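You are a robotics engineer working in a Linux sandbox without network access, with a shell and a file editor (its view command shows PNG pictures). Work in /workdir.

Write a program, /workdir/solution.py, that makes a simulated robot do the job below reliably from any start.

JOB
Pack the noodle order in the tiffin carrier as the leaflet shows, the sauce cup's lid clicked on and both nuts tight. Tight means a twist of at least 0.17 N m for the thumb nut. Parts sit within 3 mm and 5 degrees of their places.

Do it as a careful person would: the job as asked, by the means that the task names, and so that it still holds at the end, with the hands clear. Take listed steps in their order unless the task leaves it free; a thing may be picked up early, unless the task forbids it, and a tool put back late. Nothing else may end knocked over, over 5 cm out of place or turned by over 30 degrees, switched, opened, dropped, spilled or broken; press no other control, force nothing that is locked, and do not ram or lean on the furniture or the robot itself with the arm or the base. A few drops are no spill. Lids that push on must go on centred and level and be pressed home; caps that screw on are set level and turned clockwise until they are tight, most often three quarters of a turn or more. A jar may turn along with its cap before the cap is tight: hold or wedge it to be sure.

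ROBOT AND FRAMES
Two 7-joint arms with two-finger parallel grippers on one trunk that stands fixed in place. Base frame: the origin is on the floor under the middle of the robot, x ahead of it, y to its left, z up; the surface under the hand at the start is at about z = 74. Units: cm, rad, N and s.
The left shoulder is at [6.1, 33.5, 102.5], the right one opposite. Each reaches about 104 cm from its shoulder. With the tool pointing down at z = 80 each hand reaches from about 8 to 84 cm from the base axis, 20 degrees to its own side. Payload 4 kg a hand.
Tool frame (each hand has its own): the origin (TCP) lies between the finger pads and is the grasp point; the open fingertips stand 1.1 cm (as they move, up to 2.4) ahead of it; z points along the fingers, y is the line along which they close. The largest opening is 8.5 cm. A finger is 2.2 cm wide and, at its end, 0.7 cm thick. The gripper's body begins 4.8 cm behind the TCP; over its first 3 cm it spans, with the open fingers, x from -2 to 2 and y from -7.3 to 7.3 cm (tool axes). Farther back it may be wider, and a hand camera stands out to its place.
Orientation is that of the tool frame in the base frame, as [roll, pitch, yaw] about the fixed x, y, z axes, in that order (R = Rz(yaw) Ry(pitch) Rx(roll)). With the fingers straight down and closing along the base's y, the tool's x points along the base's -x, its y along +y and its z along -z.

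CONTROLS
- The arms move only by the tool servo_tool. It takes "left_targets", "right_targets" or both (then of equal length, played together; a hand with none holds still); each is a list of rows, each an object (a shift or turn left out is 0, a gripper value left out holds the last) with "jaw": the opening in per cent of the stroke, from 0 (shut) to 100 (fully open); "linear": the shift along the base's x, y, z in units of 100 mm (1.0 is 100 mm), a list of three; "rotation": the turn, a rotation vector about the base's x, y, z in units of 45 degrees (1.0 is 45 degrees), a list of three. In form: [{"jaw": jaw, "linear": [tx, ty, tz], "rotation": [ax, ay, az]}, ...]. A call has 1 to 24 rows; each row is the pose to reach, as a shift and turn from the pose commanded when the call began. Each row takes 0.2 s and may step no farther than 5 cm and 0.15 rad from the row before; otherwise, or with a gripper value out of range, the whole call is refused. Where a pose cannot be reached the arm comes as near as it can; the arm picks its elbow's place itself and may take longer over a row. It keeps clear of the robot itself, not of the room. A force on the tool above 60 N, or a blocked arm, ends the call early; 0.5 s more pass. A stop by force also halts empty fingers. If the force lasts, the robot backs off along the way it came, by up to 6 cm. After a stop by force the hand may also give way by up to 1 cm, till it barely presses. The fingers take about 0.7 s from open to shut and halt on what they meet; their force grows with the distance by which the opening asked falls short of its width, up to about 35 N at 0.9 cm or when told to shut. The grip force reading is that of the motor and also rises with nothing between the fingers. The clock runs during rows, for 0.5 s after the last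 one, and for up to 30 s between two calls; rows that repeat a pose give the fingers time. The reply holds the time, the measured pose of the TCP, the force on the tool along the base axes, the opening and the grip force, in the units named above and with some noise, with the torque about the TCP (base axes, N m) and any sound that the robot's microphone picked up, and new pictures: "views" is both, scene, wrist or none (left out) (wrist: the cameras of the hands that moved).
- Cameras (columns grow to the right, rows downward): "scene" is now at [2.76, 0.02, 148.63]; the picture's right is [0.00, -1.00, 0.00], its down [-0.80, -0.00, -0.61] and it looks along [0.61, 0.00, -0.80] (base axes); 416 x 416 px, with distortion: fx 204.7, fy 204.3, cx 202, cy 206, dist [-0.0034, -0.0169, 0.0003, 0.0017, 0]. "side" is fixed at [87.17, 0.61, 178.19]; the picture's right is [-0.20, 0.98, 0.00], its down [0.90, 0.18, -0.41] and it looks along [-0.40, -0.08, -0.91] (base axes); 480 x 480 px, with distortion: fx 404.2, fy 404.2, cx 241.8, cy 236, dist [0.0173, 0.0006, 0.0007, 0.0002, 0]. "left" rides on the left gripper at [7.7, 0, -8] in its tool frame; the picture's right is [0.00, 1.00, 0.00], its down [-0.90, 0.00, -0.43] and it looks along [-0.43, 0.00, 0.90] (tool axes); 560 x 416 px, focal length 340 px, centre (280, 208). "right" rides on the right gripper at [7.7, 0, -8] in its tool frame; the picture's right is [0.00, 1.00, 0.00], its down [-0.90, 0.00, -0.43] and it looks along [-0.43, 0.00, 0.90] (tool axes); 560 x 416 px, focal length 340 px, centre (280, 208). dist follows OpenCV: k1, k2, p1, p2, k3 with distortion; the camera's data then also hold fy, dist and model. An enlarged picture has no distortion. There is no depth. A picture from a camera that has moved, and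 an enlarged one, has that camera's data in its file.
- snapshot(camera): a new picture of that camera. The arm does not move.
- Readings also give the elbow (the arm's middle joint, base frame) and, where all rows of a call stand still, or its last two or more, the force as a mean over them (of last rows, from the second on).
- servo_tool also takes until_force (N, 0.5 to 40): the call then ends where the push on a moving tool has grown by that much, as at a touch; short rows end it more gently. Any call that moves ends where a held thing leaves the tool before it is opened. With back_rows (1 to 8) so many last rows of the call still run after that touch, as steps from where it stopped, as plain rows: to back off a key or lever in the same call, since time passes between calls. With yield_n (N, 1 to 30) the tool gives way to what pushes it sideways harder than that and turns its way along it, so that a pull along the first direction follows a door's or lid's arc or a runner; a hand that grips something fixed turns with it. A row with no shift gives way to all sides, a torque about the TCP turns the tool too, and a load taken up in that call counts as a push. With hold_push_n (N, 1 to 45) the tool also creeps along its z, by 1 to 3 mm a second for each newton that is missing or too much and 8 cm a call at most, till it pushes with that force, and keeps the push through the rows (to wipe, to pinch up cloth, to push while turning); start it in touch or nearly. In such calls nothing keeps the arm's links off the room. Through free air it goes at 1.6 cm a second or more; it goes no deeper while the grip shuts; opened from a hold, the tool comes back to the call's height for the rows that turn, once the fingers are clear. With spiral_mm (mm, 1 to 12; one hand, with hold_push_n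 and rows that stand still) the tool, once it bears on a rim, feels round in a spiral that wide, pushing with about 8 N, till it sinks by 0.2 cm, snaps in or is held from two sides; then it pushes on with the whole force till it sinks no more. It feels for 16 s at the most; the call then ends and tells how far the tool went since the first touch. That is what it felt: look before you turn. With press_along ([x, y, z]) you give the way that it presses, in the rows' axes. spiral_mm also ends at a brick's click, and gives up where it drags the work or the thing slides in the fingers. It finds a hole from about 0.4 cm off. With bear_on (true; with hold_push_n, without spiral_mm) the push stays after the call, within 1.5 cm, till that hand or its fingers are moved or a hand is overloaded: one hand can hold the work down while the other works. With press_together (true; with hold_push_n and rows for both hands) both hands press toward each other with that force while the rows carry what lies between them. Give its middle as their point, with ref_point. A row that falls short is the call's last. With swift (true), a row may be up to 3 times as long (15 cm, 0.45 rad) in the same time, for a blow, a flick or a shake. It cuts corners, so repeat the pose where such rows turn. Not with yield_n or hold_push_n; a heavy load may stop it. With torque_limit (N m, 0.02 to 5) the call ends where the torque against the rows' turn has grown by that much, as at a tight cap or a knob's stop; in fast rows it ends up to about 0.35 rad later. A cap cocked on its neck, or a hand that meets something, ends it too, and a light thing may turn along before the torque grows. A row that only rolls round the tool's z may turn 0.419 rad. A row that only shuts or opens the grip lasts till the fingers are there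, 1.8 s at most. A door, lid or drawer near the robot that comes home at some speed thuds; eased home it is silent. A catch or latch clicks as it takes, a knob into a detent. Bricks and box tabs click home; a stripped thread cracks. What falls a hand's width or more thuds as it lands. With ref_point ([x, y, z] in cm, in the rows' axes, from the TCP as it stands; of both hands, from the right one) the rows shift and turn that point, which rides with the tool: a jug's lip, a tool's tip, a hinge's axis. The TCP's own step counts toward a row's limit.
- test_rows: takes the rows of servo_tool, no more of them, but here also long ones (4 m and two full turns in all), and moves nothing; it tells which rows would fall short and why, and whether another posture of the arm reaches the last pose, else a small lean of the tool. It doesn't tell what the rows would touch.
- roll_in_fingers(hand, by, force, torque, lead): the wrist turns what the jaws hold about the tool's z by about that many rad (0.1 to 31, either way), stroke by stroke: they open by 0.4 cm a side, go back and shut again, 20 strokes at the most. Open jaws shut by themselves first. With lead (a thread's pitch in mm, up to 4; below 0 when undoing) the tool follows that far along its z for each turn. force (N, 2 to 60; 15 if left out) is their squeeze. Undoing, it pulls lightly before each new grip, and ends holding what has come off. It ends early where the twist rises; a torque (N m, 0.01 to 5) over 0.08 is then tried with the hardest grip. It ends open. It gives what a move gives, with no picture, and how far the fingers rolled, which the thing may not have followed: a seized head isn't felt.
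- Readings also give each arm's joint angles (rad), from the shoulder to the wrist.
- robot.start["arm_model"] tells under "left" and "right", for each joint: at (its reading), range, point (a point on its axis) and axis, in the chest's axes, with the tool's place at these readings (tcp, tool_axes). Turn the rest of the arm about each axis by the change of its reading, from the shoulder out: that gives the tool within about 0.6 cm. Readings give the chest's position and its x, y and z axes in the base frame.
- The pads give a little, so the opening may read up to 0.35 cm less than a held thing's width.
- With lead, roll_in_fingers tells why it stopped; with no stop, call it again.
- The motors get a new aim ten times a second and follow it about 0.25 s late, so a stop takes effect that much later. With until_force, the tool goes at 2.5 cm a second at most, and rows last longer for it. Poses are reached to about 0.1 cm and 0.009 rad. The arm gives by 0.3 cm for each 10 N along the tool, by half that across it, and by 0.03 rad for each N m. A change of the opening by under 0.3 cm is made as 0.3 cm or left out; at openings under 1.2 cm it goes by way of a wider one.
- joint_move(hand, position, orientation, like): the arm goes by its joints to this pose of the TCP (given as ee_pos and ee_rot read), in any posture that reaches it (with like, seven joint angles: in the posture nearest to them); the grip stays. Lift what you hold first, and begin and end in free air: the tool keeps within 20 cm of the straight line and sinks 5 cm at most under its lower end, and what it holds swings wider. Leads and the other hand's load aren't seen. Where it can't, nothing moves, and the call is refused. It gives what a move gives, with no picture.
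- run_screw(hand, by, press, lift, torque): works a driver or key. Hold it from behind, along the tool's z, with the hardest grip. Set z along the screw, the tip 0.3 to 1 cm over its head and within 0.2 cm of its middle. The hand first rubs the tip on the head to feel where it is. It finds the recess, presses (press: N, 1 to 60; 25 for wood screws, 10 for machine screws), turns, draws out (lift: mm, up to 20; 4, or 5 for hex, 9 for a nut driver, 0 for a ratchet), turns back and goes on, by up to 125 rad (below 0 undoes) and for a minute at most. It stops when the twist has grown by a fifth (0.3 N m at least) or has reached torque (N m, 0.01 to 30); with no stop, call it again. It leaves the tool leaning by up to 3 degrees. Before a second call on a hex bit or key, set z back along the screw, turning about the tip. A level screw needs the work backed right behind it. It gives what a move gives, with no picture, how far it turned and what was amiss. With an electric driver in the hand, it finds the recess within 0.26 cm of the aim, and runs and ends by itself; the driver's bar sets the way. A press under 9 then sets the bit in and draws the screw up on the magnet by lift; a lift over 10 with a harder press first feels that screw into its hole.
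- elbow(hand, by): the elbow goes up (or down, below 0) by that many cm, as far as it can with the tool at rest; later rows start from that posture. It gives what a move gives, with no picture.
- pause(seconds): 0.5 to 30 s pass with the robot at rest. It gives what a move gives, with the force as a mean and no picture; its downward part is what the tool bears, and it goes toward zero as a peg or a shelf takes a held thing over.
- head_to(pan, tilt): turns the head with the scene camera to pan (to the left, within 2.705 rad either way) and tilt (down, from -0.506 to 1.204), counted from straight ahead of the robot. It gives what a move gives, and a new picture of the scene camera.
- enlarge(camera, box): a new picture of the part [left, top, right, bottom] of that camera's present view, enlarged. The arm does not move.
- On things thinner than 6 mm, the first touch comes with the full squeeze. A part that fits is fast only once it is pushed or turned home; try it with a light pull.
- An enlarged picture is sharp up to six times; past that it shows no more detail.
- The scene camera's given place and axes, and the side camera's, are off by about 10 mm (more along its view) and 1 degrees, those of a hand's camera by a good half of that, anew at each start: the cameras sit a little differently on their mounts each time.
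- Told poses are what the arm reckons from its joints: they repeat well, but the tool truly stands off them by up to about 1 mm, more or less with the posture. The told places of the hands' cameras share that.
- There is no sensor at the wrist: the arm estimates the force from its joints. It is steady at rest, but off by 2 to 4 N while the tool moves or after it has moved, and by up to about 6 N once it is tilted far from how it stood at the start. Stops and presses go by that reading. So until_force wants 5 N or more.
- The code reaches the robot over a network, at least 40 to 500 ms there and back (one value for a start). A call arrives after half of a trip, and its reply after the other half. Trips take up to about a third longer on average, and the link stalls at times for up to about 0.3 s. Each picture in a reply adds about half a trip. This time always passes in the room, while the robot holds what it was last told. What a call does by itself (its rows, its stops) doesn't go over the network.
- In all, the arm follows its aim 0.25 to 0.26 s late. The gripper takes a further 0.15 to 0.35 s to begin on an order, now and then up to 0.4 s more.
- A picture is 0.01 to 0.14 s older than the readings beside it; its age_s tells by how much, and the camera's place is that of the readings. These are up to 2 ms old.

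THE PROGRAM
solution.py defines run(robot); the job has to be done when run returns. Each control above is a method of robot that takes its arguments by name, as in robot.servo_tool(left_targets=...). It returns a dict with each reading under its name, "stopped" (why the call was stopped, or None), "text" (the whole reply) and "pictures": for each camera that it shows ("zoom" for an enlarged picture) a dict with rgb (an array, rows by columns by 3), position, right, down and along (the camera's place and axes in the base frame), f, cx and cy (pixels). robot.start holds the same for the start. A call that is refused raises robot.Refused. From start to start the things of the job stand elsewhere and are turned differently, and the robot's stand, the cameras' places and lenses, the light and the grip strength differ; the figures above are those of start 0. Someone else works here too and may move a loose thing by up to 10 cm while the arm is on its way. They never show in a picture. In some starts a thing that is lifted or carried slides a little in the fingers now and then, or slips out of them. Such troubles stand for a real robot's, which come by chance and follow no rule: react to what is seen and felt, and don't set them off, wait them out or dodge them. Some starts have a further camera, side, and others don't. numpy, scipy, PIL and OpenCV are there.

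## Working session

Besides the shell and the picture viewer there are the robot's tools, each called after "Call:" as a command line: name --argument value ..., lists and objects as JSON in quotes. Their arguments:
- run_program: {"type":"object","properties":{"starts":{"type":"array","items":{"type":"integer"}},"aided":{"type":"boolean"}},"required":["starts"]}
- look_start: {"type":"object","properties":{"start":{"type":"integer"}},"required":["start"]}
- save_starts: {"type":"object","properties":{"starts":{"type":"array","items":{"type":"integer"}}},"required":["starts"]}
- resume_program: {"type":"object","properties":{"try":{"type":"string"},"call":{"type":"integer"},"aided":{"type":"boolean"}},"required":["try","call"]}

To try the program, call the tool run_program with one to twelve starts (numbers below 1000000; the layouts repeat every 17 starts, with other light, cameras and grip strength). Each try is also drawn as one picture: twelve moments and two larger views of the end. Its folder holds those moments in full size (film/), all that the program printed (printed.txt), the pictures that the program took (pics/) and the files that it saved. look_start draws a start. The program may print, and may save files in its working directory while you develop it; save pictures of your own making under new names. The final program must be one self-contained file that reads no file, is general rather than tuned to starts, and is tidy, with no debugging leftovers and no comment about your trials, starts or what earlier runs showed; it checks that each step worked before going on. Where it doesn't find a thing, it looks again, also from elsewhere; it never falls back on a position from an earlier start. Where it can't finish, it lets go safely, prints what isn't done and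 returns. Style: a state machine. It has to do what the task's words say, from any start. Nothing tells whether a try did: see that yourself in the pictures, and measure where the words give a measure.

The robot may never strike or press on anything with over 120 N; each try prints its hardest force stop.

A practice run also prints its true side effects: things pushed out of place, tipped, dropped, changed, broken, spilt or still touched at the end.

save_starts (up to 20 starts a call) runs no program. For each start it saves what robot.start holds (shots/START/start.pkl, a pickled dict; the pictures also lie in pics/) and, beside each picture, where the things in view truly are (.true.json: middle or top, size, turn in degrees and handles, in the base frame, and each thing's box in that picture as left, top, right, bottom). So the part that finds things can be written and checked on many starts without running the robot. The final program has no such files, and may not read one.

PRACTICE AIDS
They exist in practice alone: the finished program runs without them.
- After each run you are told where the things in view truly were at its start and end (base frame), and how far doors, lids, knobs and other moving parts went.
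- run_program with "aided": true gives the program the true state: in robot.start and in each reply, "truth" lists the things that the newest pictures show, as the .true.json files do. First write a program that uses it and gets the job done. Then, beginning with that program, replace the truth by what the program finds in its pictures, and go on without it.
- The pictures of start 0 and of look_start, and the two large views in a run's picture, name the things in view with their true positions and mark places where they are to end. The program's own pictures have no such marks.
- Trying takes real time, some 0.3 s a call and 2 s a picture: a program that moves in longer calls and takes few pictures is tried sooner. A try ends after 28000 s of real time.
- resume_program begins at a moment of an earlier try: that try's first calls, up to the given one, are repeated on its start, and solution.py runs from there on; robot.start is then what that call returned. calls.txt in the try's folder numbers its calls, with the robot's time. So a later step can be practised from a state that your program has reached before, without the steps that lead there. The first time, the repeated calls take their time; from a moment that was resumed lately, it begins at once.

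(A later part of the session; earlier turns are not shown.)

```bash
cd /workdir; cat dev/src/30_view.py dev/src/40_parts.py
```

```text
# ---------------------------------------------------------------- pictures and outlines
#
# An outline is an array with one row for each sample of an edge: its point, its tangent and
# its polarity (1: brighter on the outer side, -1: darker there, 0: either).

def ring(centre, radius, count, polarity=0):
    angle = (np.arange(count) + 0.5) * TURN / count
    cos, sin, zero = np.cos(angle), np.sin(angle), np.zeros(count)
    return np.c_[np.array(centre) + radius * np.c_[cos, sin, zero], -sin, cos, zero, zero + polarity]


def line(a, b, count, polarity=0):
    a, b = vec(*a), vec(*b)
    share = (np.arange(count)[:, None] + 0.5) / count
    return np.c_[a + share * (b - a), np.tile(unit(b - a), (count, 1)), np.full(count, polarity)]


def flank(edges, radius, eye):
    """One side of a tube round these edges, as it is seen from the eye."""
    edges = edges.copy()
    edges[:, :3] += radius * unit(np.cross(edges[:, :3] - eye, edges[:, 3:6]))
    return edges


def ball(centre, radius, count, eye, polarity=0):
    edges = ring((0, 0, 0), radius, count, polarity)
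    facing = turned(lean_between(UP, unit(eye - centre)))
    return np.c_[edges[:, :3] @ facing.T + centre, edges[:, 3:6] @ facing.T, edges[:, 6]]


def drum(low, high, count, eye, polarity=0):
    """The silhouette of an upright drum from above; low and high are the (radius, height) of its ends."""
    foot, top = (ring((0, 0, z), radius, count, polarity) for radius, z in (low, high))
    near = ((eye - top[:, :3]) * top[:, :3])[:, :2].sum(1) > (high[0] - low[0]) * high[0] * (eye[2] - high[1]) / (high[1] - low[1])
    return np.where(near[:, None], foot, top)


def plate_end(side, inner, outer, half_width, z, count):
    """The three free edges of a flat tab on the x axis."""
    corners = [(side * x, side * y, z) for x, y in
               ((inner, -half_width), (outer, -half_width), (outer, half_width), (inner, half_width))]
    return np.vstack([line(a, b, count) for a, b in zip(corners, corners[1:])])


def hidden_by_box(points, eye, low, high):
    ray = points - eye
    ray = np.where(abs(ray) < 1e-6, 1e-6, ray)
    a, b = (vec(*low) - eye) / ray, (vec(*high) - eye) / ray
    enter, leave = np.minimum(a, b).max(-1), np.maximum(a, b).min(-1)
    return (enter < leave) & (enter < 1) & (leave > 0)


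def hidden_by_drum(points, eye, radius, top):
    """Which points an upright drum at the origin hides from an eye above it."""
    ray = eye - points
    rise = np.clip((top - points[:, 2]) / np.maximum(ray[:, 2], 1e-6), 0, 1)
    nearest = -(points[:, :2] * ray[:, :2]).sum(1) / np.maximum((ray[:, :2] ** 2).sum(1), 1e-9)
    passing = points[:, :2] + np.clip(nearest, 0, rise)[:, None] * ray[:, :2]
    return (points[:, 2] < top) & (np.linalg.norm(passing, axis=1) < radius)


def hidden_by_gripper(points, opening):
    """Which points, in tool axes, the fingers hide from the hand's camera."""
    half, tip = opening / 2, tips_ahead(opening)
    hidden = np.zeros(points.shape[:-1], bool)
    for side in (1, -1):
        for depth, inner, outer, back, front in ((1.2, -0.1, 1.45, tip - 4.0, tip + 0.1), (1.6, -0.1, 3.4, -9, tip - 3.6)):
            ends = sorted((side * (half + inner), side * (half + outer)))
            hidden |= hidden_by_box(points, CAMERA.p, (-depth, ends[0], back), (depth, ends[1], front))
    return hidden


class View:
    """A picture of a hand's camera, with the pose and the opening of that hand."""

    def __init__(self, picture, tool, mount, opening):
        self.rgb = np.ascontiguousarray(picture['rgb'])
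        self.f, self.centre = picture['f'], vec(picture['cx'], picture['cy']) - 0.5
        self.tool, self.mount, self.opening = tool, mount, opening
        self.log = cv2.GaussianBlur(np.log(self.rgb.astype(np.float32) + 25), (0, 0), 0.7)

    @property
    def camera(self):
        return self.tool @ self.mount

    def project(self, points):
        q = self.camera.inv()(points)
        return self.centre + self.f * q[..., :2] / np.maximum(q[..., 2:], 0.1)

    def framed(self, points):
        pixels = self.project(points)
        return ((pixels > 3) & (pixels < vec(*self.rgb.shape[1::-1]) - 4)).all(-1)

    def shows(self, points):
        return self.framed(points) & ~hidden_by_gripper(self.tool.inv()(points), self.opening)

    def sample(self, image, pixels):
        pixels = pixels.astype(np.float32)
        return cv2.remap(image, pixels[..., 0], pixels[..., 1], cv2.INTER_LINEAR, borderMode=cv2.BORDER_REPLICATE)

    def contrast(self, pixels, normals, polarity, offsets):
        """The strength of an edge at these offsets, half a pixel apart, along each normal."""
        steps = np.r_[offsets[0] - 0.5, offsets, offsets[-1] + 0.5]
        centres = pixels[:, None] + steps[:, None] * normals[:, None]
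        along = 1.5 * np.c_[-normals[:, 1], normals[:, 0]][:, None]
        profile = sum(self.sample(self.log, centres + k * along) for k in (-1, 0, 1)) / 3
        slope = profile[:, 2:] - profile[:, :-2]
        return np.where(polarity[:, None] * slope.sum(2) < 0, 0, np.linalg.norm(slope, axis=2))


class Trace:
    """An outline laid over a view."""

    def __init__(self, outline, pose, view, own=False):
        camera = view.camera
        edges = outline(pose.inv()(camera.p))
        points = pose(edges[:, :3])
        seen = view.framed(points) if own else view.shows(points)
        self.view, self.points, self.polarity = view, points[seen], edges[seen, 6]
        self.share = seen.mean()
        self.pixels = view.project(self.points)
        outward = np.cross(self.points - camera.p, edges[seen, 3:6] @ pose.R.T) @ camera.R
        self.normals = unit(outward[:, :2])
        self.scale = view.f / camera.inv()(self.points)[:, 2]          # pixels to the cm
        self.gain = self.scale[:, None] * (outward / np.linalg.norm(outward[:, :2], axis=1, keepdims=True)) @ camera.R.T

    def match(self, reach):
        """The offset (pixels) and the strength of the likeliest edge within reach (cm) of each sample."""
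        span = reach * float(np.median(self.scale)) + 1.5
        offsets = np.arange(-math.ceil(span), math.ceil(span) + 0.1, 0.5)
        strength = self.view.contrast(self.pixels, self.normals, self.polarity, offsets)
        middle = strength[:, 1:-1]
        peaks = np.where((middle >= strength[:, :-2]) & (middle > strength[:, 2:]), middle, 0)
        best = (np.sqrt(peaks) * np.exp(-(offsets[1:-1] / span) ** 2)).argmax(1)
        before, top, after = (strength[np.arange(len(best)), best + k] for k in range(3))
        shift = 0.25 * (before - after) / np.minimum(before - 2 * top + after, -1e-6)
        return offsets[best + 1] + np.clip(shift, -0.5, 0.5), peaks[np.arange(len(best)), best], span

    def measure(self, reach):
        """Matches the samples to edges; returns the share of them that lies on one already."""
        self.miss, strength, span = self.match(reach)
        self.trust = np.clip((strength - 0.012) / 0.05, 0, 1)
        self.spread = np.full(len(strength), max(0.6, span / 5))
        self.borne_out = (abs(self.miss) < 0.8 + 0.02 * self.scale) & (strength > 0.03)
        return self

    def rows(self, frame):
        """How far each sample moves in the picture for a shift along and a turn about the frame's axes."""
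        return np.c_[self.gain @ frame.R, np.cross(self.points - frame.p, self.gain) @ frame.R]


def robust_step(traces, rows, slack, so_far):
    """The change of the unknowns that brings most samples onto their edges."""
    rows, slack = np.vstack(rows), np.maximum(vec(*slack), 1e-7)
    miss, trust, spread = (np.concatenate([getattr(t, name) for t in traces]) for name in ('miss', 'trust', 'spread'))
    step = np.zeros(len(slack))
    for softness in (3, 2, 1, 1, 1):
        weight = trust / (1 + ((miss - rows @ step) / (softness * spread)) ** 2) ** 2 / (2 * spread) ** 2
        step = np.linalg.solve(rows.T @ (rows * weight[:, None]) + np.diag(slack ** -2),
                               rows.T @ (weight * miss) - so_far / slack ** 2)
    return step


def nudged(pose, frame, step):
    return frame @ Pose(step[:3], turned(step[3:])) @ frame.inv() @ pose


def support(traces):
    return float(np.concatenate([t.borne_out for t in traces]).mean()) if traces else 0.0


def fit(jobs, pose, slack, reaches, frame=None, own=False):
    """Moves a thing until its outlines lie on the edges in the views.

    jobs holds pairs of an outline and a view. slack tells how far the thing may be off along and
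    about the frame's axes (cm, rad). Returns the pose and the share of the outline that edges bear out.
    """
    frame = frame or Pose(pose.p)
    so_far, traces = np.zeros(6), []
    for reach in reaches:
        traces = [Trace(outline, pose, view, own) for outline, view in jobs]
        traces = [t.measure(reach) for t in traces if len(t.points) > 3]
        if traces:
            step = robust_step(traces, [t.rows(frame) for t in traces], slack, so_far)
            pose, frame, so_far = nudged(pose, frame, step), frame.moved(frame.R @ step[:3]), so_far + step
    return pose, support(traces)


def evidence(outline, pose, view, shifts, blur, own=False):
    """How well the outline lies on edges, give or take blur (cm), for each shift of the thing."""
    trace = Trace(outline, pose, view, own)
    if len(trace.points) < 4:
        return np.zeros(len(shifts))
    width = max(1.0, blur * float(np.median(trace.scale)))
    image = cv2.GaussianBlur(view.log, (0, 0), 0.6 * width)
    pixels = view.project(trace.points + shifts[:, None])
    slope = view.sample(image, pixels + width * trace.normals) - view.sample(image, pixels - width * trace.normals)
    strength = np.where(trace.polarity * slope.sum(2) < 0, 0, np.linalg.norm(slope, axis=2))
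    return np.sqrt(np.minimum(strength, 0.5)).mean(1)


def lattice(extent, step, *directions):
    """Shifts along the directions, up to the extent either way."""
    ticks = np.arange(-extent, extent + step / 2, step)
    return np.array(list(itertools.product(ticks, repeat=len(directions)))) @ np.array(directions)


# ---------------------------------------------------------------- the cameras' mounts

def pad_outline(shut):
    """The edges of the light strips on the finger pads, in tool axes."""
    half, top = (0.07, -1.34) if shut else (4.41, -2.65)
    edges = []
    for s in (1, -1):
        inner, outer = s * half, s * (half + 0.5)
        edges += [line((1.1, inner, top + 0.1), (1.1, inner, top + 3.1), 24, s),
                  line((1.1, outer, top + 0.2), (1.1, outer, top + 2.3), 18, -s),
                  line((1.1, inner + s * 0.08, top), (1.1, outer - s * 0.08, top), 10, -s)]
        if shut:
            edges.append(line((1.1, outer + s * 0.05, top + 2.54), (1.1, outer + s * 0.35, top + 2.54), 10, -s))
        else:
            edges.append(line((1.1, inner - s * 0.25, top - 0.31), (1.1, inner + s * 0.05, top - 0.31), 6, -s))
    edges = np.vstack(edges)
    return lambda eye: edges


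def mount_from_pads(shut_view, open_views):
    """How the camera sits on the hand, from where it sees the finger pads."""
    tool = shut_view.tool
    for view in open_views:
        view.tool = tool
    across, along = tool.R[:, 1], tool.R @ unit(vec(1.1, 0, 0) - CAMERA.p)
    shifts = lattice(1.6, 0.04, across, np.cross(across, along))
    pads = tool.moved(shifts[evidence(pad_outline(True), tool, shut_view, shifts, 0.05, True).argmax()])
    shifts = lattice(1.6, 0.04, unit(pads(vec(1.1, 0, 0)) - shut_view.camera.p))
    score = sum(evidence(pad_outline(False), pads, view, shifts, 0.08, True) for view in open_views)
    jobs = [(pad_outline(True), shut_view)] + [(pad_outline(False), view) for view in open_views]
    pads, share = fit(jobs, pads.moved(shifts[score.argmax()]), [1, 1, 1, 0.03, 0.03, 0.03],
                        [0.25, 0.2, 0.15, 0.1, 0.05, 0.03, 0.02], own=True)
    return pads.inv() @ shut_view.camera, jobs, share


def refined_mount(mount, pad_jobs, outline, pose, views):
    """Adds views of a thing at rest from several sides, which settle the camera's tilt."""
    so_far, traces = np.zeros(12), []
    slack = [0.3] * 3 + [0.02] * 3 + [2, 2, 0.15, 0, 0, 0.3]
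    for reach in (0.6, 0.4, 0.3, 0.2, 0.12, 0.08, 0.05, 0.04):
        for view in views + [view for _, view in pad_jobs]:
            view.mount = mount
        pads = [Trace(pad, view.tool, view, True).measure(min(reach, 0.15)) for pad, view in pad_jobs]
        traces = [Trace(outline, pose, view).measure(reach) for view in views]
        rows = [np.c_[-t.rows(t.view.tool), t.rows(Pose(pose.p)) * (t in traces)] for t in pads + traces]
        step = robust_step(pads + traces, rows, slack, so_far)
        mount, pose = nudged(mount, Pose((0, 0, 0)), step[:6]), nudged(pose, Pose(pose.p), step[6:])
        so_far += step
    return mount, pose, support(traces)


# ---------------------------------------------------------------- the parts
#
# Each part has its origin in the middle of its underside, z up and x along its length.

TABLE = 74.0
ROD_X, ROD_RADIUS, ROD_TOP = 6.8, 0.29, 19.3
BASE_TOP = 0.83
TIN_RADIUS, TIN_TOP, TIN_FLOOR, TIN_PITCH, EAR_TOP = 5.43, 5.2, 0.7, 4.8, 4.18
BALL_RADIUS, BALL_PITCH = 1.27, 2.45
CUP_TOP, CAP_TOP, NUT_TOP, NEST_TOP = 2.85, 1.0, 1.4, 2.9
BAR_TOP, GRIP_AXIS = 2.1, 6.22
BOARD_TOP = 0.8
SIDES = (1, -1)


def rim_outline(eye):
    return flank(ring((0, 0, 5.05), 5.28, 96, -1), -0.147, eye)


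def ear_outline(eye):
    ears = np.vstack([e for s in SIDES for e in (ring((s * ROD_X, 0, EAR_TOP), 0.425, 16),
                                                 plate_end(s, 5.9, 7.9, 1.1, EAR_TOP, 8))])
    return ears[~hidden_by_drum(ears[:, :3], eye, 5.5, 5.3)]


def tin_outline(eye):
    return np.vstack([rim_outline(eye), ear_outline(eye)])


def rod_outline(eye, low=1.5, high=17.5, count=16):
    return np.vstack([flank(line((s * ROD_X, 0, low), (s * ROD_X, 0, high), count), k * ROD_RADIUS, eye)
                      for s in SIDES for k in SIDES])


def base_outline(eye):
    return np.vstack([ring((0, 0, BASE_TOP), 5.58, 64)] + [plate_end(s, 5.7, 8.08, 1.27, 0.78, 7) for s in SIDES])


def frame_outline(eye):
    return np.vstack([base_outline(eye), rod_outline(eye)])


def handle_outline(eye):
    bar = np.vstack([e for s in SIDES for e in (ring((s * ROD_X, 0, BAR_TOP), 0.38, 16),
                                                plate_end(s, 3.6, 8.0, 1.19, BAR_TOP, 10))])
    bar = bar[~hidden_by_box(bar[:, :3], eye, (-3.4, -0.85, 5.4), (3.4, 0.85, 7.05))]
    grip = line((-2, 0, GRIP_AXIS), (2, 0, GRIP_AXIS), 14)
    return np.vstack([bar] + [flank(grip, s * 0.78, eye) for s in SIDES])


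def lid_outline(eye):
    edge = ring((0, 0, 0.72), 5.43, 80)
    return np.vstack([edge, drum((0.9, 1.0), (0.9, 2.3), 24, eye, 1)])


def cup_outline(eye):
    return ring((0, 0, CUP_TOP), 2.46, 60, -1)


def cap_outline(eye):
    return drum((2.75, 0.02), (2.75, 0.9), 60, eye)


def nut_outline(eye):
    return np.vstack([drum((1.19, 0.1), (1.19, 1.3), 40, eye, 1), ring((0, 0, NUT_TOP), 0.31, 16, 1)])


def skewer_outline(eye):
    centres = [vec(k * BALL_PITCH, 0, BALL_RADIUS) for k in (-1, 0, 1)]
    edges = [ball(centre, BALL_RADIUS, 36, eye) for centre in centres]
    for k, (centre, own) in enumerate(zip(centres, edges)):
        sight = unit(own[:, :3] - eye)
        apart = [np.linalg.norm(np.cross(other - eye, sight), axis=1) for other in centres if other is not centre]
        edges[k] = own[np.min(apart, axis=0) > 1.1 * BALL_RADIUS]
    return np.vstack(edges)


def nest_outline(eye):
    return drum((2.6, 0.7), (2.5, 2.1), 48, eye)


def board_outline(eye):
    return np.vstack([plate_end(s, 0, 10, 4.25, BOARD_TOP, 16) for s in SIDES])


def block(low, high, rounding=0.0):
    """A box with rounded upright edges: its middle, its half sizes and that radius."""
    low, high = np.minimum(low, high), np.maximum(low, high)
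    return np.r_[(low + high) / 2, (high - low) / 2, rounding]


def puck(radius, low, high, x=0.0):
    return block((x - radius, -radius, low), (x + radius, radius, high), radius)


def skin_of(hull):
    """Points on the upper and the upright faces of these blocks."""
    points = []
    for *middle, half_x, half_y, half_z, rounding in hull:
        ticks = [np.linspace(-half, half, math.ceil(2 * half / 1.3) + 1) for half in (half_x, half_y, half_z)]
        grid = np.array(list(itertools.product(*ticks)))
        grid = grid[(abs(grid[:, 0]) == half_x) | (abs(grid[:, 1]) == half_y) | (grid[:, 2] == half_z)]
        if rounding:
            grid[:, :2] *= (abs(grid[:, :2]).max(1) / np.maximum(np.linalg.norm(grid[:, :2], axis=1), 1e-6))[:, None]
        points.append(grid + middle)
    return np.vstack(points)


class Grip:
    """A way to take a part: the tool's pose in the part's axes, the part's width there and the room to leave."""

    def __init__(self, point, tips, yaw, width, room, pitch=0.0):
        axes = rz(yaw) @ DOWN @ turned([0, pitch, 0])
        sunk = tips_ahead(width) * math.cos(pitch) + 1.1 * abs(math.sin(pitch)) if pitch else tips_ahead(width)
        back = (point[2] - tips - sunk) / math.cos(pitch)
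        self.pose = Pose(vec(*point) + axes[:, 2] * back, axes)
        self.width, self.opening, self.yaw, self.pitch = width, min(STROKE, width + 2 * room), yaw, pitch


class Shape:
    """What is known beforehand of a kind of part."""

    def __init__(self, outline, hull, period, grips=(), skin=None):
        self.outline, self.hull, self.period, self.grips = outline, np.array(hull), period, grips
        self.skin = skin_of(self.hull) if skin is None else skin
        self.radius = float(np.linalg.norm(self.skin[:, :2], axis=1).max())
        self.height = float(self.skin[:, 2].max())


ALL_ROUND = np.arange(24) * TURN / 24
EITHER_WAY = (0.0, math.pi)
PITCHES = (0.0, 0.35, -0.35, 0.7, -0.7)


def round_grips(height, tips, width, room):
    return [Grip((0, 0, height), tips, yaw, width, room, pitch) for pitch in PITCHES for yaw in ALL_ROUND]


FRAME = Shape(frame_outline,
              [puck(5.58, 0, BASE_TOP), block((-8.1, -1.3, 0), (8.1, 1.3, 0.8))]
              + [puck(0.3, 0, ROD_TOP, s * ROD_X) for s in SIDES], math.pi,
              [Grip((s * ROD_X, 0, 16.5), 14.8, yaw, 0.58, 1.5, pitch)
               for pitch in PITCHES[:3] for s in SIDES for yaw in ALL_ROUND[::2]])
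TIN = Shape(tin_outline, [puck(TIN_RADIUS, 0, TIN_TOP), block((-7.9, -1.1, 4.0), (7.9, 1.1, EAR_TOP))], math.pi,
            [Grip(5.2 * heading(s * math.pi / 2 + off) + 3.8 * UP, 2.0, off + flip, 0.2, 1.2, pitch)
             for pitch in PITCHES for off in (0.0, 0.45, -0.45, 0.9, -0.9) for s in SIDES for flip in EITHER_WAY],
            np.vstack([ring((0, 0, z), radius, 40)[:, :3] for radius, z in ((5.13, 5.1), (5.43, 5.1), (5.3, 3), (5.3, 1))]
                      + [plate_end(s, 5.4, 7.9, 1.1, EAR_TOP, 3)[:, :3] for s in SIDES]))
SKEWER = Shape(skewer_outline, [block((-4.6, -1.3, 0), (4.6, 1.3, 2.6))], math.pi,
               [Grip((0, 0, BALL_RADIUS), 0.85, flip + s * 0.32, 2.5, 1.0, pitch)
                for pitch in PITCHES for flip in EITHER_WAY for s in SIDES])
NEST = Shape(nest_outline, [puck(2.65, 0, NEST_TOP)], 0, round_grips(1.8, 1.0, 5.2, 1.0))
CUP = Shape(cup_outline, [puck(2.46, 0, CUP_TOP)], 0, round_grips(2.4, 1.1, 4.9, 1.0))
CAP = Shape(cap_outline, [puck(2.75, 0, CAP_TOP)], 0, round_grips(0.6, 0.2, 5.5, 1.0))
LID = Shape(lid_outline, [puck(5.43, 0, 0.9), puck(0.9, 0, 2.4)], 0, round_grips(1.8, 1.15, 1.8, 1.2))
HANDLE = Shape(handle_outline, [block((-8, -1.2, 0), (8, 1.2, BAR_TOP)), block((-3.3, -0.8, BAR_TOP), (3.3, 0.8, 7.0))],
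               math.pi, [Grip((0, 0, GRIP_AXIS), 4.4, flip, 1.56, 1.3, pitch) for pitch in PITCHES for flip in EITHER_WAY])
NUT = Shape(nut_outline, [puck(1.2, 0, NUT_TOP)], 0, round_grips(0.85, 0.3, 2.4, 1.1))
BOARD = Shape(board_outline, [block((-10, -4.25, 0), (10, 4.25, BOARD_TOP))], math.pi)


class Part:
    """A thing on the table and where it was last seen."""

    def __init__(self, name, shape):
        self.name, self.shape = name, shape
        self.pose = None
        self.packed = False
```

```bash
cd /workdir; cat dev/src/60_plan.py dev/t_mech.py dev/t_data.py dev/lab.py dev/lg.sh dev/build.py
```

```text
# ---------------------------------------------------------------- room to move

def gripper_hull(opening):
    """The gripper with its camera and the wrist, as blocks in tool axes."""
    half, tip = opening / 2, tips_ahead(opening)
    hull = [block((-2.0, -7.4, -10), (2.0, 7.4, -4.8)), puck(3.9, -22, -9.8), puck(4.8, -36, -22),
            block((-5.4, -1.6, -12.2), (-3.0, 1.6, -8.1)), block((6.2, -1.25, -11.6), (9.8, 1.25, -8.0)),
            block((3.5, -0.6, -12.6), (7.0, 0.6, -10)), block((0, -4.5, -17.2), (7.9, 4.5, -14.1))]
    for s in SIDES:
        for depth, outer, back, front in ((1.1, 0.7, 0.7, 0), (1.1, 1.35, 4.2, 0.7), (1.45, 2.9, 5.0, 4.15),
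                                          (1.45, min(4.2, 7.4 - half), 7.3, 4.8)):
            hull.append(block((-depth, s * half, tip - back), (depth, s * (half + outer), tip - front)))
    return np.array(hull)


def gap(hull, pose, points):
    """The least distance from the points to the hull at this pose."""
    local = pose.inv()(points)
    local = local[(abs(local[:, :2]) < 14).all(1) & (local[:, 2] < (hull[:, 2] + hull[:, 5]).max() + 4)]
    if not len(local):
        return 4.0
    beyond = abs(local[:, None] - hull[:, :3]) - hull[:, 3:6]
    corner = beyond[..., :2] + hull[:, 6:]
    across = np.linalg.norm(np.maximum(corner, 0), axis=-1) + np.minimum(corner.max(-1), 0) - hull[:, 6]
    outside = np.hypot(np.maximum(across, 0), np.maximum(beyond[..., 2], 0))
    return min(4.0, float((outside + np.minimum(np.maximum(across, beyond[..., 2]), 0)).min()))


class Clearance:
    """Tells how near a hand, with what it carries, comes to the things on the table."""

    def __init__(self, points, opening, load=None, held=None):
        self.points, self.hull, self.load, self.held = points, gripper_hull(opening), load, held

    def __call__(self, pose):
        least = gap(self.hull, pose, self.points)
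        if self.load is not None:
            least = min(least, gap(self.load.hull, pose @ self.held, self.points))
        return least


def route(arm, goal, clearance):
    """Corner poses that lead the hand to the goal, well clear of things and within reach."""
    start = arm.pose
    wanted = min(1.5, clearance(start) - 0.15, clearance(goal) - 0.15)
    least_margin = min(0.5, arm.margin(start) - 0.3, arm.margin(goal) - 0.3)
    low = max(start.p[2], goal.p[2])

    def drawn_in(pose, height, by):
        return pose.at_height(height).moved(-by * heading(bearing(pose.p - arm.shoulder)))

    def works(goals):
        rows = arm.path(goals, 2.0, 0.15, True)
        return (all(arm.stretch(row) > least_margin for row in rows)
                and all(clearance(row) > wanted for row in rows[::-1]))

    options = [[start.at_height(low), goal.at_height(low), goal]]
    for height in np.arange(low + 3, max(low + 4, TABLE + 38), 3):
        options.append([start.at_height(height), goal.at_height(height), goal])
    for height, by, first, last in itertools.product((low, low + 6, TABLE + 30, TABLE + 36), (10, 20), (0, 6), (0, 6)):
        if height >= low:
            options.append([start.up(first), drawn_in(start, max(height, start.p[2] + first), by),
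                            drawn_in(goal, max(height, goal.p[2] + last), by), goal.up(last), goal])
    for goals in options:
        if works(goals):
            return goals
    raise Setback('the %s arm has no free way' % arm.side)


def viewpoints(arm, target, distance, clearance, pitches=(0.0, 0.25, 0.5)):
    """Poses from which the camera sees the target in the middle of its picture, the handiest first."""
    poses = []
    for pitch, yaw in itertools.product(pitches, ALL_ROUND):
        axes = rz(yaw) @ DOWN @ turned([0, -pitch, 0])
        pose = Pose(target - axes @ CAMERA(vec(0, 0, distance)), axes)
        if arm.margin(pose) > 1.5 and clearance(pose) > 2.5:
            poses.append((abs(arm.wound_yaw(pose) - arm.yaw_now()) + 8 * pitch + norm(pose.p - arm.pose.p) / 30, pose))
    return [pose for _, pose in sorted(poses, key=lambda entry: entry[0])]


NAMES={'tiffin frame':FRAME,'green tin':TIN,'yellow tin':TIN,'red tin':TIN,'meatball skewer':SKEWER,'noodle nest':NEST,'chilli sauce cup':CUP,'tiffin lid':LID,'carrying handle':HANDLE,'cup lid':CAP,'thumb nut':NUT,'serving board':BOARD}
def backed(pose,d): return pose.moved(-d*pose.R[:,2])
class Cell:
    def __init__(s,robot):
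        s.robot=robot;s.arms={k:Arm(robot,k) for k in('left','right')};s.P={}
        s.learn(robot.start['truth'])
    def learn(s,truth):
        for t in truth or []:
            if t['name'] in NAMES:
                n=t['name']
                if n=='thumb nut':
                    old=[k for k,p in s.P.items() if k.startswith('nut') and norm(p.pose.p[:2]-t['centre'][:2])<2]
                    if old or 'nut1' in s.P: continue
                    n='nut1' if 'nut0' in s.P else 'nut0'
                sh=NAMES[t['name']];p=s.P.setdefault(n,Part(n,sh))
                if not p.packed: p.pose=upright([*t['centre'][:2],max(74,t['centre'][2]-sh.height/2) if sh in(SKEWER,NEST) else 74],rad(t['yaw']))
    def truth(s,*names):
        for t in _TRUTH.get('now') or []:
            if t['name'] in names: dbg('   TRUTH',t['name'],t['centre'],t['yaw'],t['tilt'],t['foot_top_z'])
    def pts(s,*without): return np.vstack([p.pose(p.shape.skin) for p in s.P.values() if p not in without])
    def park(s,A):
        A.move(*route(A,tool_pose([40,A.sign*40,108],A.yaw_now() if A.margin(tool_pose([40,A.sign*40,108],A.yaw_now()))>2 else math.pi),Clearance(s.pts(),8.5)),jaw=8.6);A.raise_elbow()
    def use(s,side):
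        for B in s.arms.values():
            if B.side!=side and abs(B.pose.p[1])<35: s.park(B)
        return s.arms[side]
    def calibrate(s,A,part):
        _TAG[0]='pads'
        o=[A.enlarge(vec(130,326),220),A.enlarge(vec(430,326),220)]
        A.grip(0,6);sh=A.enlarge(vec(280,297),180);A.grip(8.6,6)
        A.mount,jobs,share=mount_from_pads(sh,o);dbg('pads',A.mount.p-CAMERA.p,rotvec_of(A.mount.R@CAMERA.R.T)*1000,share)
        _TAG[0]='calib';views=[];c=Clearance(s.pts(),8.5)
        for k,d in enumerate((22,30,22,30)):
            vs=viewpoints(A,part.pose.p+5*UP,d,c)
            v=vs[0] if not k else min(vs,key=lambda q:abs(wrap(yaw_and_lean(q)[0]-y0-(0,1,2,3)[k]*sg*1.2))+2*norm(yaw_and_lean(q)[1]))
            if not k: y0=A.wound_yaw(v);sg=1 if y0<math.pi else -1
            A.move(*route(A,v,c),rest=1);views.append(A.zoom(part.pose(part.shape.skin)))
        A.mount,part.pose,share=refined_mount(A.mount,jobs,tin_outline,part.pose,views);dbg('mount',A.mount.p-CAMERA.p,rotvec_of(A.mount.R@CAMERA.R.T)*1000,share,part.pose)
    def takes(s,A,part,ok=lambda g:g.pitch==0):
        out=[];pts=s.pts(part)
        for g in filter(ok,part.shape.grips):
            q=part.pose@g.pose;m=min(A.margin(q),A.margin(backed(q,8)))
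            if m>.8:
                c=Clearance(pts,g.opening);r=min(c(backed(q,d)) for d in(0,4))
                if r>.4: out.append((min(m,4)+2*min(r,2)-.3*abs(A.wound_yaw(q)-A.yaw_now()),g))
        return [g for _,g in sorted(out,key=lambda e:-e[0])]
    def pick(s,A,part,g,squeeze=0,slack=(1,1,.1,0,0,.15)):
        for k in range(3):
            _TAG[0]=part.name
            A.move(*route(A,backed(part.pose@g.pose,9),Clearance(s.pts(),8.5)),jaw=8.6,rest=1);A.raise_elbow()
            v=A.zoom(part.pose(part.shape.skin),20);s.truth(part.name)
            sl=slack if part.shape.period else slack[:5]+(0,)
            pose,share=fit([(part.shape.outline,v)],part.pose,sl,[.6,.4,.25,.15,.08,.05]);dbg('fit',part.name,part.pose,pose,share);part.pose=pose
            q=pose@g.pose;up=part.pose.p[2]+part.shape.height+.8+tips_ahead(g.opening)-q.p[2]
            A.move(q.up(up),jaw=g.opening,rest=3)
            v=A.zoom(part.pose(part.shape.skin),20)
            pose,share=fit([(part.shape.outline,v)],part.pose,sl,[.3,.15,.08,.05]);dbg('late fit',pose,share)
            if share>.4 and norm(pose.p-part.pose.p)<.6: break
            A.move(q.up(9));A.snapshot();s.learn([t for t in _TRUTH['now'] if t['name']==part.name])
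        part.pose=pose;q=pose@g.pose
        r=A.play(A.path([q],1,.1,False)+[q],until_force=8)
        A.grip(squeeze,6)
        held=A.pose.inv()@part.pose
        A.move(A.pose.up(4),step=1,rest=1)
        return s.inhand(A,part,held)
    def setin(s,side,part,z,squeeze,release,ok=lambda g:True,theta=None,touch=0,tcp=None):
        A=s.use(side);F=s.P['tiffin frame'];best=None
        for g in s.takes(A,part,lambda g:g.pitch==0 and ok(g))[:4]:
            yaws=EITHER_WAY if theta is None else [k*rad(theta)+f-g.yaw for k in SIDES for f in EITHER_WAY]
            for y in yaws:
                m=min(A.margin(F.pose@upright([0,0,22],y)@g.pose),4)
                if best is None or m>best[0]+.5: best=(m,g,y)
        m,g,y=best;dbg('plan',part.name,m)
        held=s.pick(A,part,g,squeeze)
        if part.shape is not SKEWER: held=Pose(held.p,g.pose.inv().R)
        at=lambda h:F.pose@upright([0,0,h],y)@held.inv()
        A.move(*route(A,at(20.5),Clearance(s.pts(part),g.width,part.shape,held)),rest=1)
        goal=at(z)
        if tcp: goal=goal.at_height(74+tcp)
        A.move(goal.up(3.5),step=2,rest=1,wind=False);_TAG[0]='over '+part.name;A.snapshot();A.still()
        goal=Pose(goal.p,A.pose.R).up(-touch)
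        A.play(A.path([goal],.5,.1,False)+[goal]*2,until_force=6);dbg('bottom at',(A.pose@held).p[2]-74);A.snapshot();s.truth(part.name)
        A.grip(release,5);part.packed=True;part.pose=F.pose@upright([0,0,z],y)
        A.move(A.pose.up(4),step=1,rest=1,wind=False);A.snapshot();s.truth(part.name)
        if part.shape is CAP:
            A.grip(0,5);top=Pose(F.pose([0,0,z+CAP_TOP+2.44]),A.pose.R)
            A.move(top.up(.6),step=1,rest=1,wind=False)
            for f in (8,8,8):
                A.play(A.path([A.pose.up(-1.6)],.2,.1,False),until_force=f);A.still();A.snapshot();s.truth(part.name,'chilli sauce cup')
        A.move(A.pose.at_height(max(A.pose.p[2],97)),rest=1,wind=False);A.snapshot();s.truth(part.name,'tiffin frame')
    def inhand(s,A,part,held):
        _TAG[0]='held '+part.name
        v=A.snapshot() if part.shape in(TIN,HANDLE,LID,FRAME,SKEWER) else A.zoom(A.pose(held(part.shape.skin)),15);s.truth(part.name)
        pose,share=fit([(part.shape.outline,v)],A.pose@held,[.3,.2,.3,.05,.1,.05],[.5,.3,.2,.1,.05,.03],A.pose)
        h=A.pose.inv()@pose;dbg('held',share,pose,'shift',h.p-held.p,rotvec_of(h.R@held.R.T)*1000)
        return h
    def rods(s,A,q):
        F=s.P['tiffin frame'];_TAG[0]='rods'
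        A.move(*route(A,q,Clearance(s.pts(),8.5)),jaw=8.6,rest=1)
        v=A.snapshot();vs=[v]+[A.zoom(F.pose([[k*ROD_X,0,19.3],[k*ROD_X,0,16]]),20) for k in SIDES];s.truth('tiffin frame')
        pose,share=fit([(lambda e:rod_outline(e,13,17.8),v) for v in vs],F.pose,[1,1,0,0,0,.1],[.4,.3,.2,.1,.05,.03]);dbg('rods',F.pose,pose,share);F.pose=pose
    def thread(s,side,part,z,ear):
        A=s.use(side);F=s.P['tiffin frame'];best=None
        for g in s.takes(A,part,lambda g:g.pitch==0 and abs(wrap(g.yaw,math.pi))<.01):
            for flip in EITHER_WAY:
                q=F.pose@upright([0,0,ROD_TOP-ear+4],flip)@g.pose
                m=min(A.margin(q),6)
                if best is None or m>best[0]+.5: best=(m,g,flip,q)
        m,g,flip,q=best;dbg('plan',part.name,m)
        s.rods(A,q)
        held=s.pick(A,part,g)
        at=lambda h:F.pose@upright([0,0,h],flip)@held.inv()
        A.move(*route(A,at(ROD_TOP-ear+4),Clearance(s.pts(part),1,part.shape,held)),rest=1)
        held=s.inhand(A,part,held)
        near=min(SIDES,key=lambda k:norm(F.pose([k*ROD_X,0,19])-(A.pose@CAMERA).p))
        _TAG[0]='tip';A.zoom(F.pose([[near*ROD_X,0,19.3],[near*ROD_X,0,19.3+4]]),20)
        A.move(at(ROD_TOP-ear+2),step=1,rest=1,wind=False)
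        def down(h,**k):
            want=F.pose@upright([0,0,h],flip);now=A.pose@held;hole=vec(0,0,ear)
            q=A.pose.moved(want(hole)-now(hole));dbg('  off',(want.inv()@now).p,rotvec_of(want.R.T@now.R)*1000)
            n=math.ceil(norm(q.p-A.pose.p)/1);rows=[Pose([*q.p[:2],zz],q.R) for zz in np.linspace(A.pose.p[2],q.p[2],n+1)[1:]]
            return A.play(rows+rows[-1:]*2,**k)
        down(ROD_TOP-ear+.8);_TAG[0]='tip';A.zoom(F.pose([[near*ROD_X,0,19.3]]),40)
        down(ROD_TOP-ear-1.0,until_force=6);_TAG[0]='tip';A.zoom(F.pose([[near*ROD_X,0,19.3]]),40)
        s.inhand(A,part,held)
        r=down(z-(.1 if part.shape is TIN else 1),until_force=6);dbg('seat at',(A.pose@held).p[2]-74);A.still()
        s.inhand(A,part,held);part.pose=F.pose@upright([0,0,z],flip);part.packed=True
        A.grip(g.opening,4);A.move(A.pose.at_height(max(A.pose.p[2]+6,98)),rest=1);_TAG[0]='after';A.snapshot();s.truth(part.name,'tiffin frame')
        return A
def run(robot):
    C=Cell(robot);P=C.P
    for A in C.arms.values(): A.move(A.pose.at_height(108));C.park(A)
    C.calibrate(C.use('right'),P['yellow tin']);C.learn(_TRUTH['now'])
    C.calibrate(C.use('left'),P['green tin'])
    A=C.thread('left',P['green tin'],BASE_TOP,EAR_TOP)
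    Z=lambda k:BASE_TOP+k*TIN_PITCH
    C.setin('left',P['meatball skewer'],Z(0)+.7,2.2,3.3,tcp=5.4)
    C.thread('right',P['yellow tin'],Z(1),EAR_TOP)
    C.setin('right',P['noodle nest'],Z(1)+.7,4.9,6.1,theta=45,touch=.0)
    C.thread('left',P['red tin'],Z(2),EAR_TOP)
    C.setin('right',P['chilli sauce cup'],Z(2)+.7,4.5,5.9,theta=30,touch=.1)
    C.setin('right',P['cup lid'],Z(2)+.7+2.2,5.2,6.3,theta=30,touch=.1)
    C.setin('right',P['tiffin lid'],Z(3),0,4,theta=30,touch=.6)
    C.thread('left',P['carrying handle'],Z(3)+.8,BAR_TOP)
    A=C.use('right');F=P['tiffin frame'].pose
    dbg('STATE',{k:(A.mount.p.round(4).tolist(),rotvec_of(A.mount.R).round(5).tolist()) for k,A in C.arms.items()},F)
    k=min(SIDES,key=lambda k:F([k,0,0])[1]);q=max((F@tool_pose([k*ROD_X,0,24],y) for y in EITHER_WAY),key=A.margin)
    A.move(*route(A,q,Clearance(C.pts(),8.5)),jaw=8.6,rest=1);_TAG[0]='nut';A.snapshot();A.zoom(F([[k*ROD_X,0,19]]),40)
    part=P['nut0'];held=C.pick(A,part,C.takes(A,part)[0])
    held=Pose(held.p,DOWN);at=lambda h:Pose(F([k*ROD_X,0,h])-q.R@held.p,q.R)
    A.move(*route(A,at(22),Clearance(C.pts(part),2.4,NUT,held)),rest=1);A.snapshot();A.zoom(F([[k*ROD_X,0,19],[k*ROD_X,0,23]]),30)
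    A.move(at(20),step=1,rest=1);A.zoom(F([[k*ROD_X,0,19],[k*ROD_X,0,21]]),30);dbg('HELD',held.p,F([k*ROD_X,0,0]))


NAMES={'tiffin frame':FRAME,'green tin':TIN,'yellow tin':TIN,'red tin':TIN,'meatball skewer':SKEWER,'noodle nest':NEST,'chilli sauce cup':CUP,'tiffin lid':LID,'carrying handle':HANDLE,'cup lid':CAP,'thumb nut':NUT,'serving board':BOARD}
def run(robot):
    arms={s:Arm(robot,s) for s in('left','right')}
    T={}
    def learn(r):
        for t in r.get('truth') or []:
            if t['name'] in NAMES:
                T[t['name']+str(round(t['centre'][0])//2 if t['name']=='thumb nut' else '')]=(NAMES[t['name']],upright([*t['centre'][:2],74],rad(t['yaw'])))
    learn(robot.start)
    def pts(): return np.vstack([p(s.skin) for s,p in T.values()])
    for A in arms.values(): A.move(A.pose.at_height(108),tool_pose([40,A.sign*40,110],A.sign*-rad(40)))
    for A in arms.values():
        A.read(arms['right'].reply);A.raise_elbow()
        _TAG[0]='pads'
        o=[A.enlarge(vec(130,326),220),A.enlarge(vec(430,326),220)]
        A.grip(0,6);sh=A.enlarge(vec(280,297),180);A.grip(8.6,6)
        A.mount,jobs,share=mount_from_pads(sh,o)
        _TAG[0]='survey'
        for x,y in ((48,32),(74,28),(74,6),(48,8)) if A.sign>0 else ((48,-40),(76,-40),(76,-16),(48,-16)):
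            A.move(viewpoints(A,vec(x,y,74),42,Clearance(pts(),8.5))[0],rest=1);A.snapshot();learn({'truth':_TRUTH.get('now')})
        _TAG[0]='close'
        for name,(s,p) in list(T.items()):
            if (p.p[1]>0)!=(A.sign>0) or s is BOARD: continue
            c=Clearance(pts(),8.5)
            v=viewpoints(A,p.p+UP*(2 if s is not FRAME else 8),22 if s is not FRAME else 30,c)
            if not v: dbg('no view',name);continue
            _TAG[0]=name
            try: A.move(*route(A,v[0],c),rest=1)
            except Setback as e: dbg(e);continue
            A.snapshot()
        A.move(*route(A,tool_pose([40,A.sign*40,110],A.sign*-rad(40)),Clearance(pts(),8.5)))
# offline access to the sources: from lab import *
import glob,pickle,os,sys
_src=''.join(open(f).read() for f in sorted(glob.glob('/workdir/dev/src/*.py')) if '05_debug' not in f)
QUIET=[False]
def dbg(*a):
    if not QUIET[0]: print(*a)
_TAG=['']
open('/tmp/all_src.py','w').write(_src)
exec(compile(_src,'/tmp/all_src.py','exec'))
np.set_printoptions(precision=3,suppress=True,linewidth=170)
def load(run):
    path=glob.glob('/workdir/runs/%s*/views.pkl'%run)[0] if not os.path.exists(run) else run
    out=[]
    with open(path,'rb') as f:
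        while True:
            try: d=pickle.load(f)
            except EOFError: break
            v=View(dict(rgb=cv2.imdecode(d['png'],1),f=d['f'],cx=d['c'][0]+.5,cy=d['c'][1]+.5),Pose(*d['tool']),Pose(*d['mount']) if 'mount' in d else CAMERA,d['opening'])
            v.call,v.tag,v.side,v.truth=d['call'],d['tag'],d['side'],d['truth'];out.append(v)
    return out
def overlay(view,items,sc=1,own=False,gamma=1):
    im=cv2.resize(view.rgb[...,::-1].copy(),None,fx=sc,fy=sc,interpolation=cv2.INTER_CUBIC)
    if gamma!=1: im=(255*(im/255.)**gamma).astype('uint8')
    for outline,pose in items:
        t=Trace(outline,pose,view,own)
        for p,pol in zip(t.pixels,t.polarity):
            cv2.circle(im,tuple((((p+.5)*sc-.5)*16).astype(int)),14,{0:(255,0,255),1:(0,255,0),-1:(255,255,0)}[int(pol)],-1,cv2.LINE_AA,4)
    cv2.putText(im,'%s %s'%(getattr(view,'call',''),getattr(view,'tag','')),(3,14),0,.45,(0,255,255),1)
    return im
def sheet(ims,cols=3,out='/workdir/pics/m.png',sc=1):
    ims=list(ims);h=max(i.shape[0] for i in ims);w=max(i.shape[1] for i in ims)
    M=np.zeros((-(-len(ims)//cols)*h,cols*w,3),np.uint8)
    for k,i in enumerate(ims): M[k//cols*h:k//cols*h+i.shape[0],k%cols*w:k%cols*w+i.shape[1]]=i
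    cv2.imwrite(out,cv2.resize(M,None,fx=sc,fy=sc,interpolation=cv2.INTER_AREA))
#!/bin/bash
# lg.sh run from to [grep]
awk -v a=$2 -v b=$3 '$1>=a && $1<=b' /workdir/runs/$1*/log.txt | sed -E 's/q467.*sw [-0-9]*//; s/([0-9]\.[0-9]{3})[0-9]+/\1/g; s/ +/ /g; s/\[ /[/g; s/ \]/]/g' | grep -E "${4:-.}" | cut -c1-${W:-230}
import sys,glob,re
# build.py [final] [test.py]
final='final' in sys.argv
extra=[a for a in sys.argv[1:] if a.endswith('.py')]
s=''.join(open(f).read() for f in sorted(glob.glob('/workdir/dev/src/*.py'))+extra)
if final:
    s='\n'.join(l for l in s.split('\n') if not l.rstrip().endswith('#D'))
    s=re.sub(r'\n{4,}','\n\n\n',s).strip('\n')+'\n'
open('/workdir/solution.py','w').write(s)
compile(s,'solution.py','exec')
```

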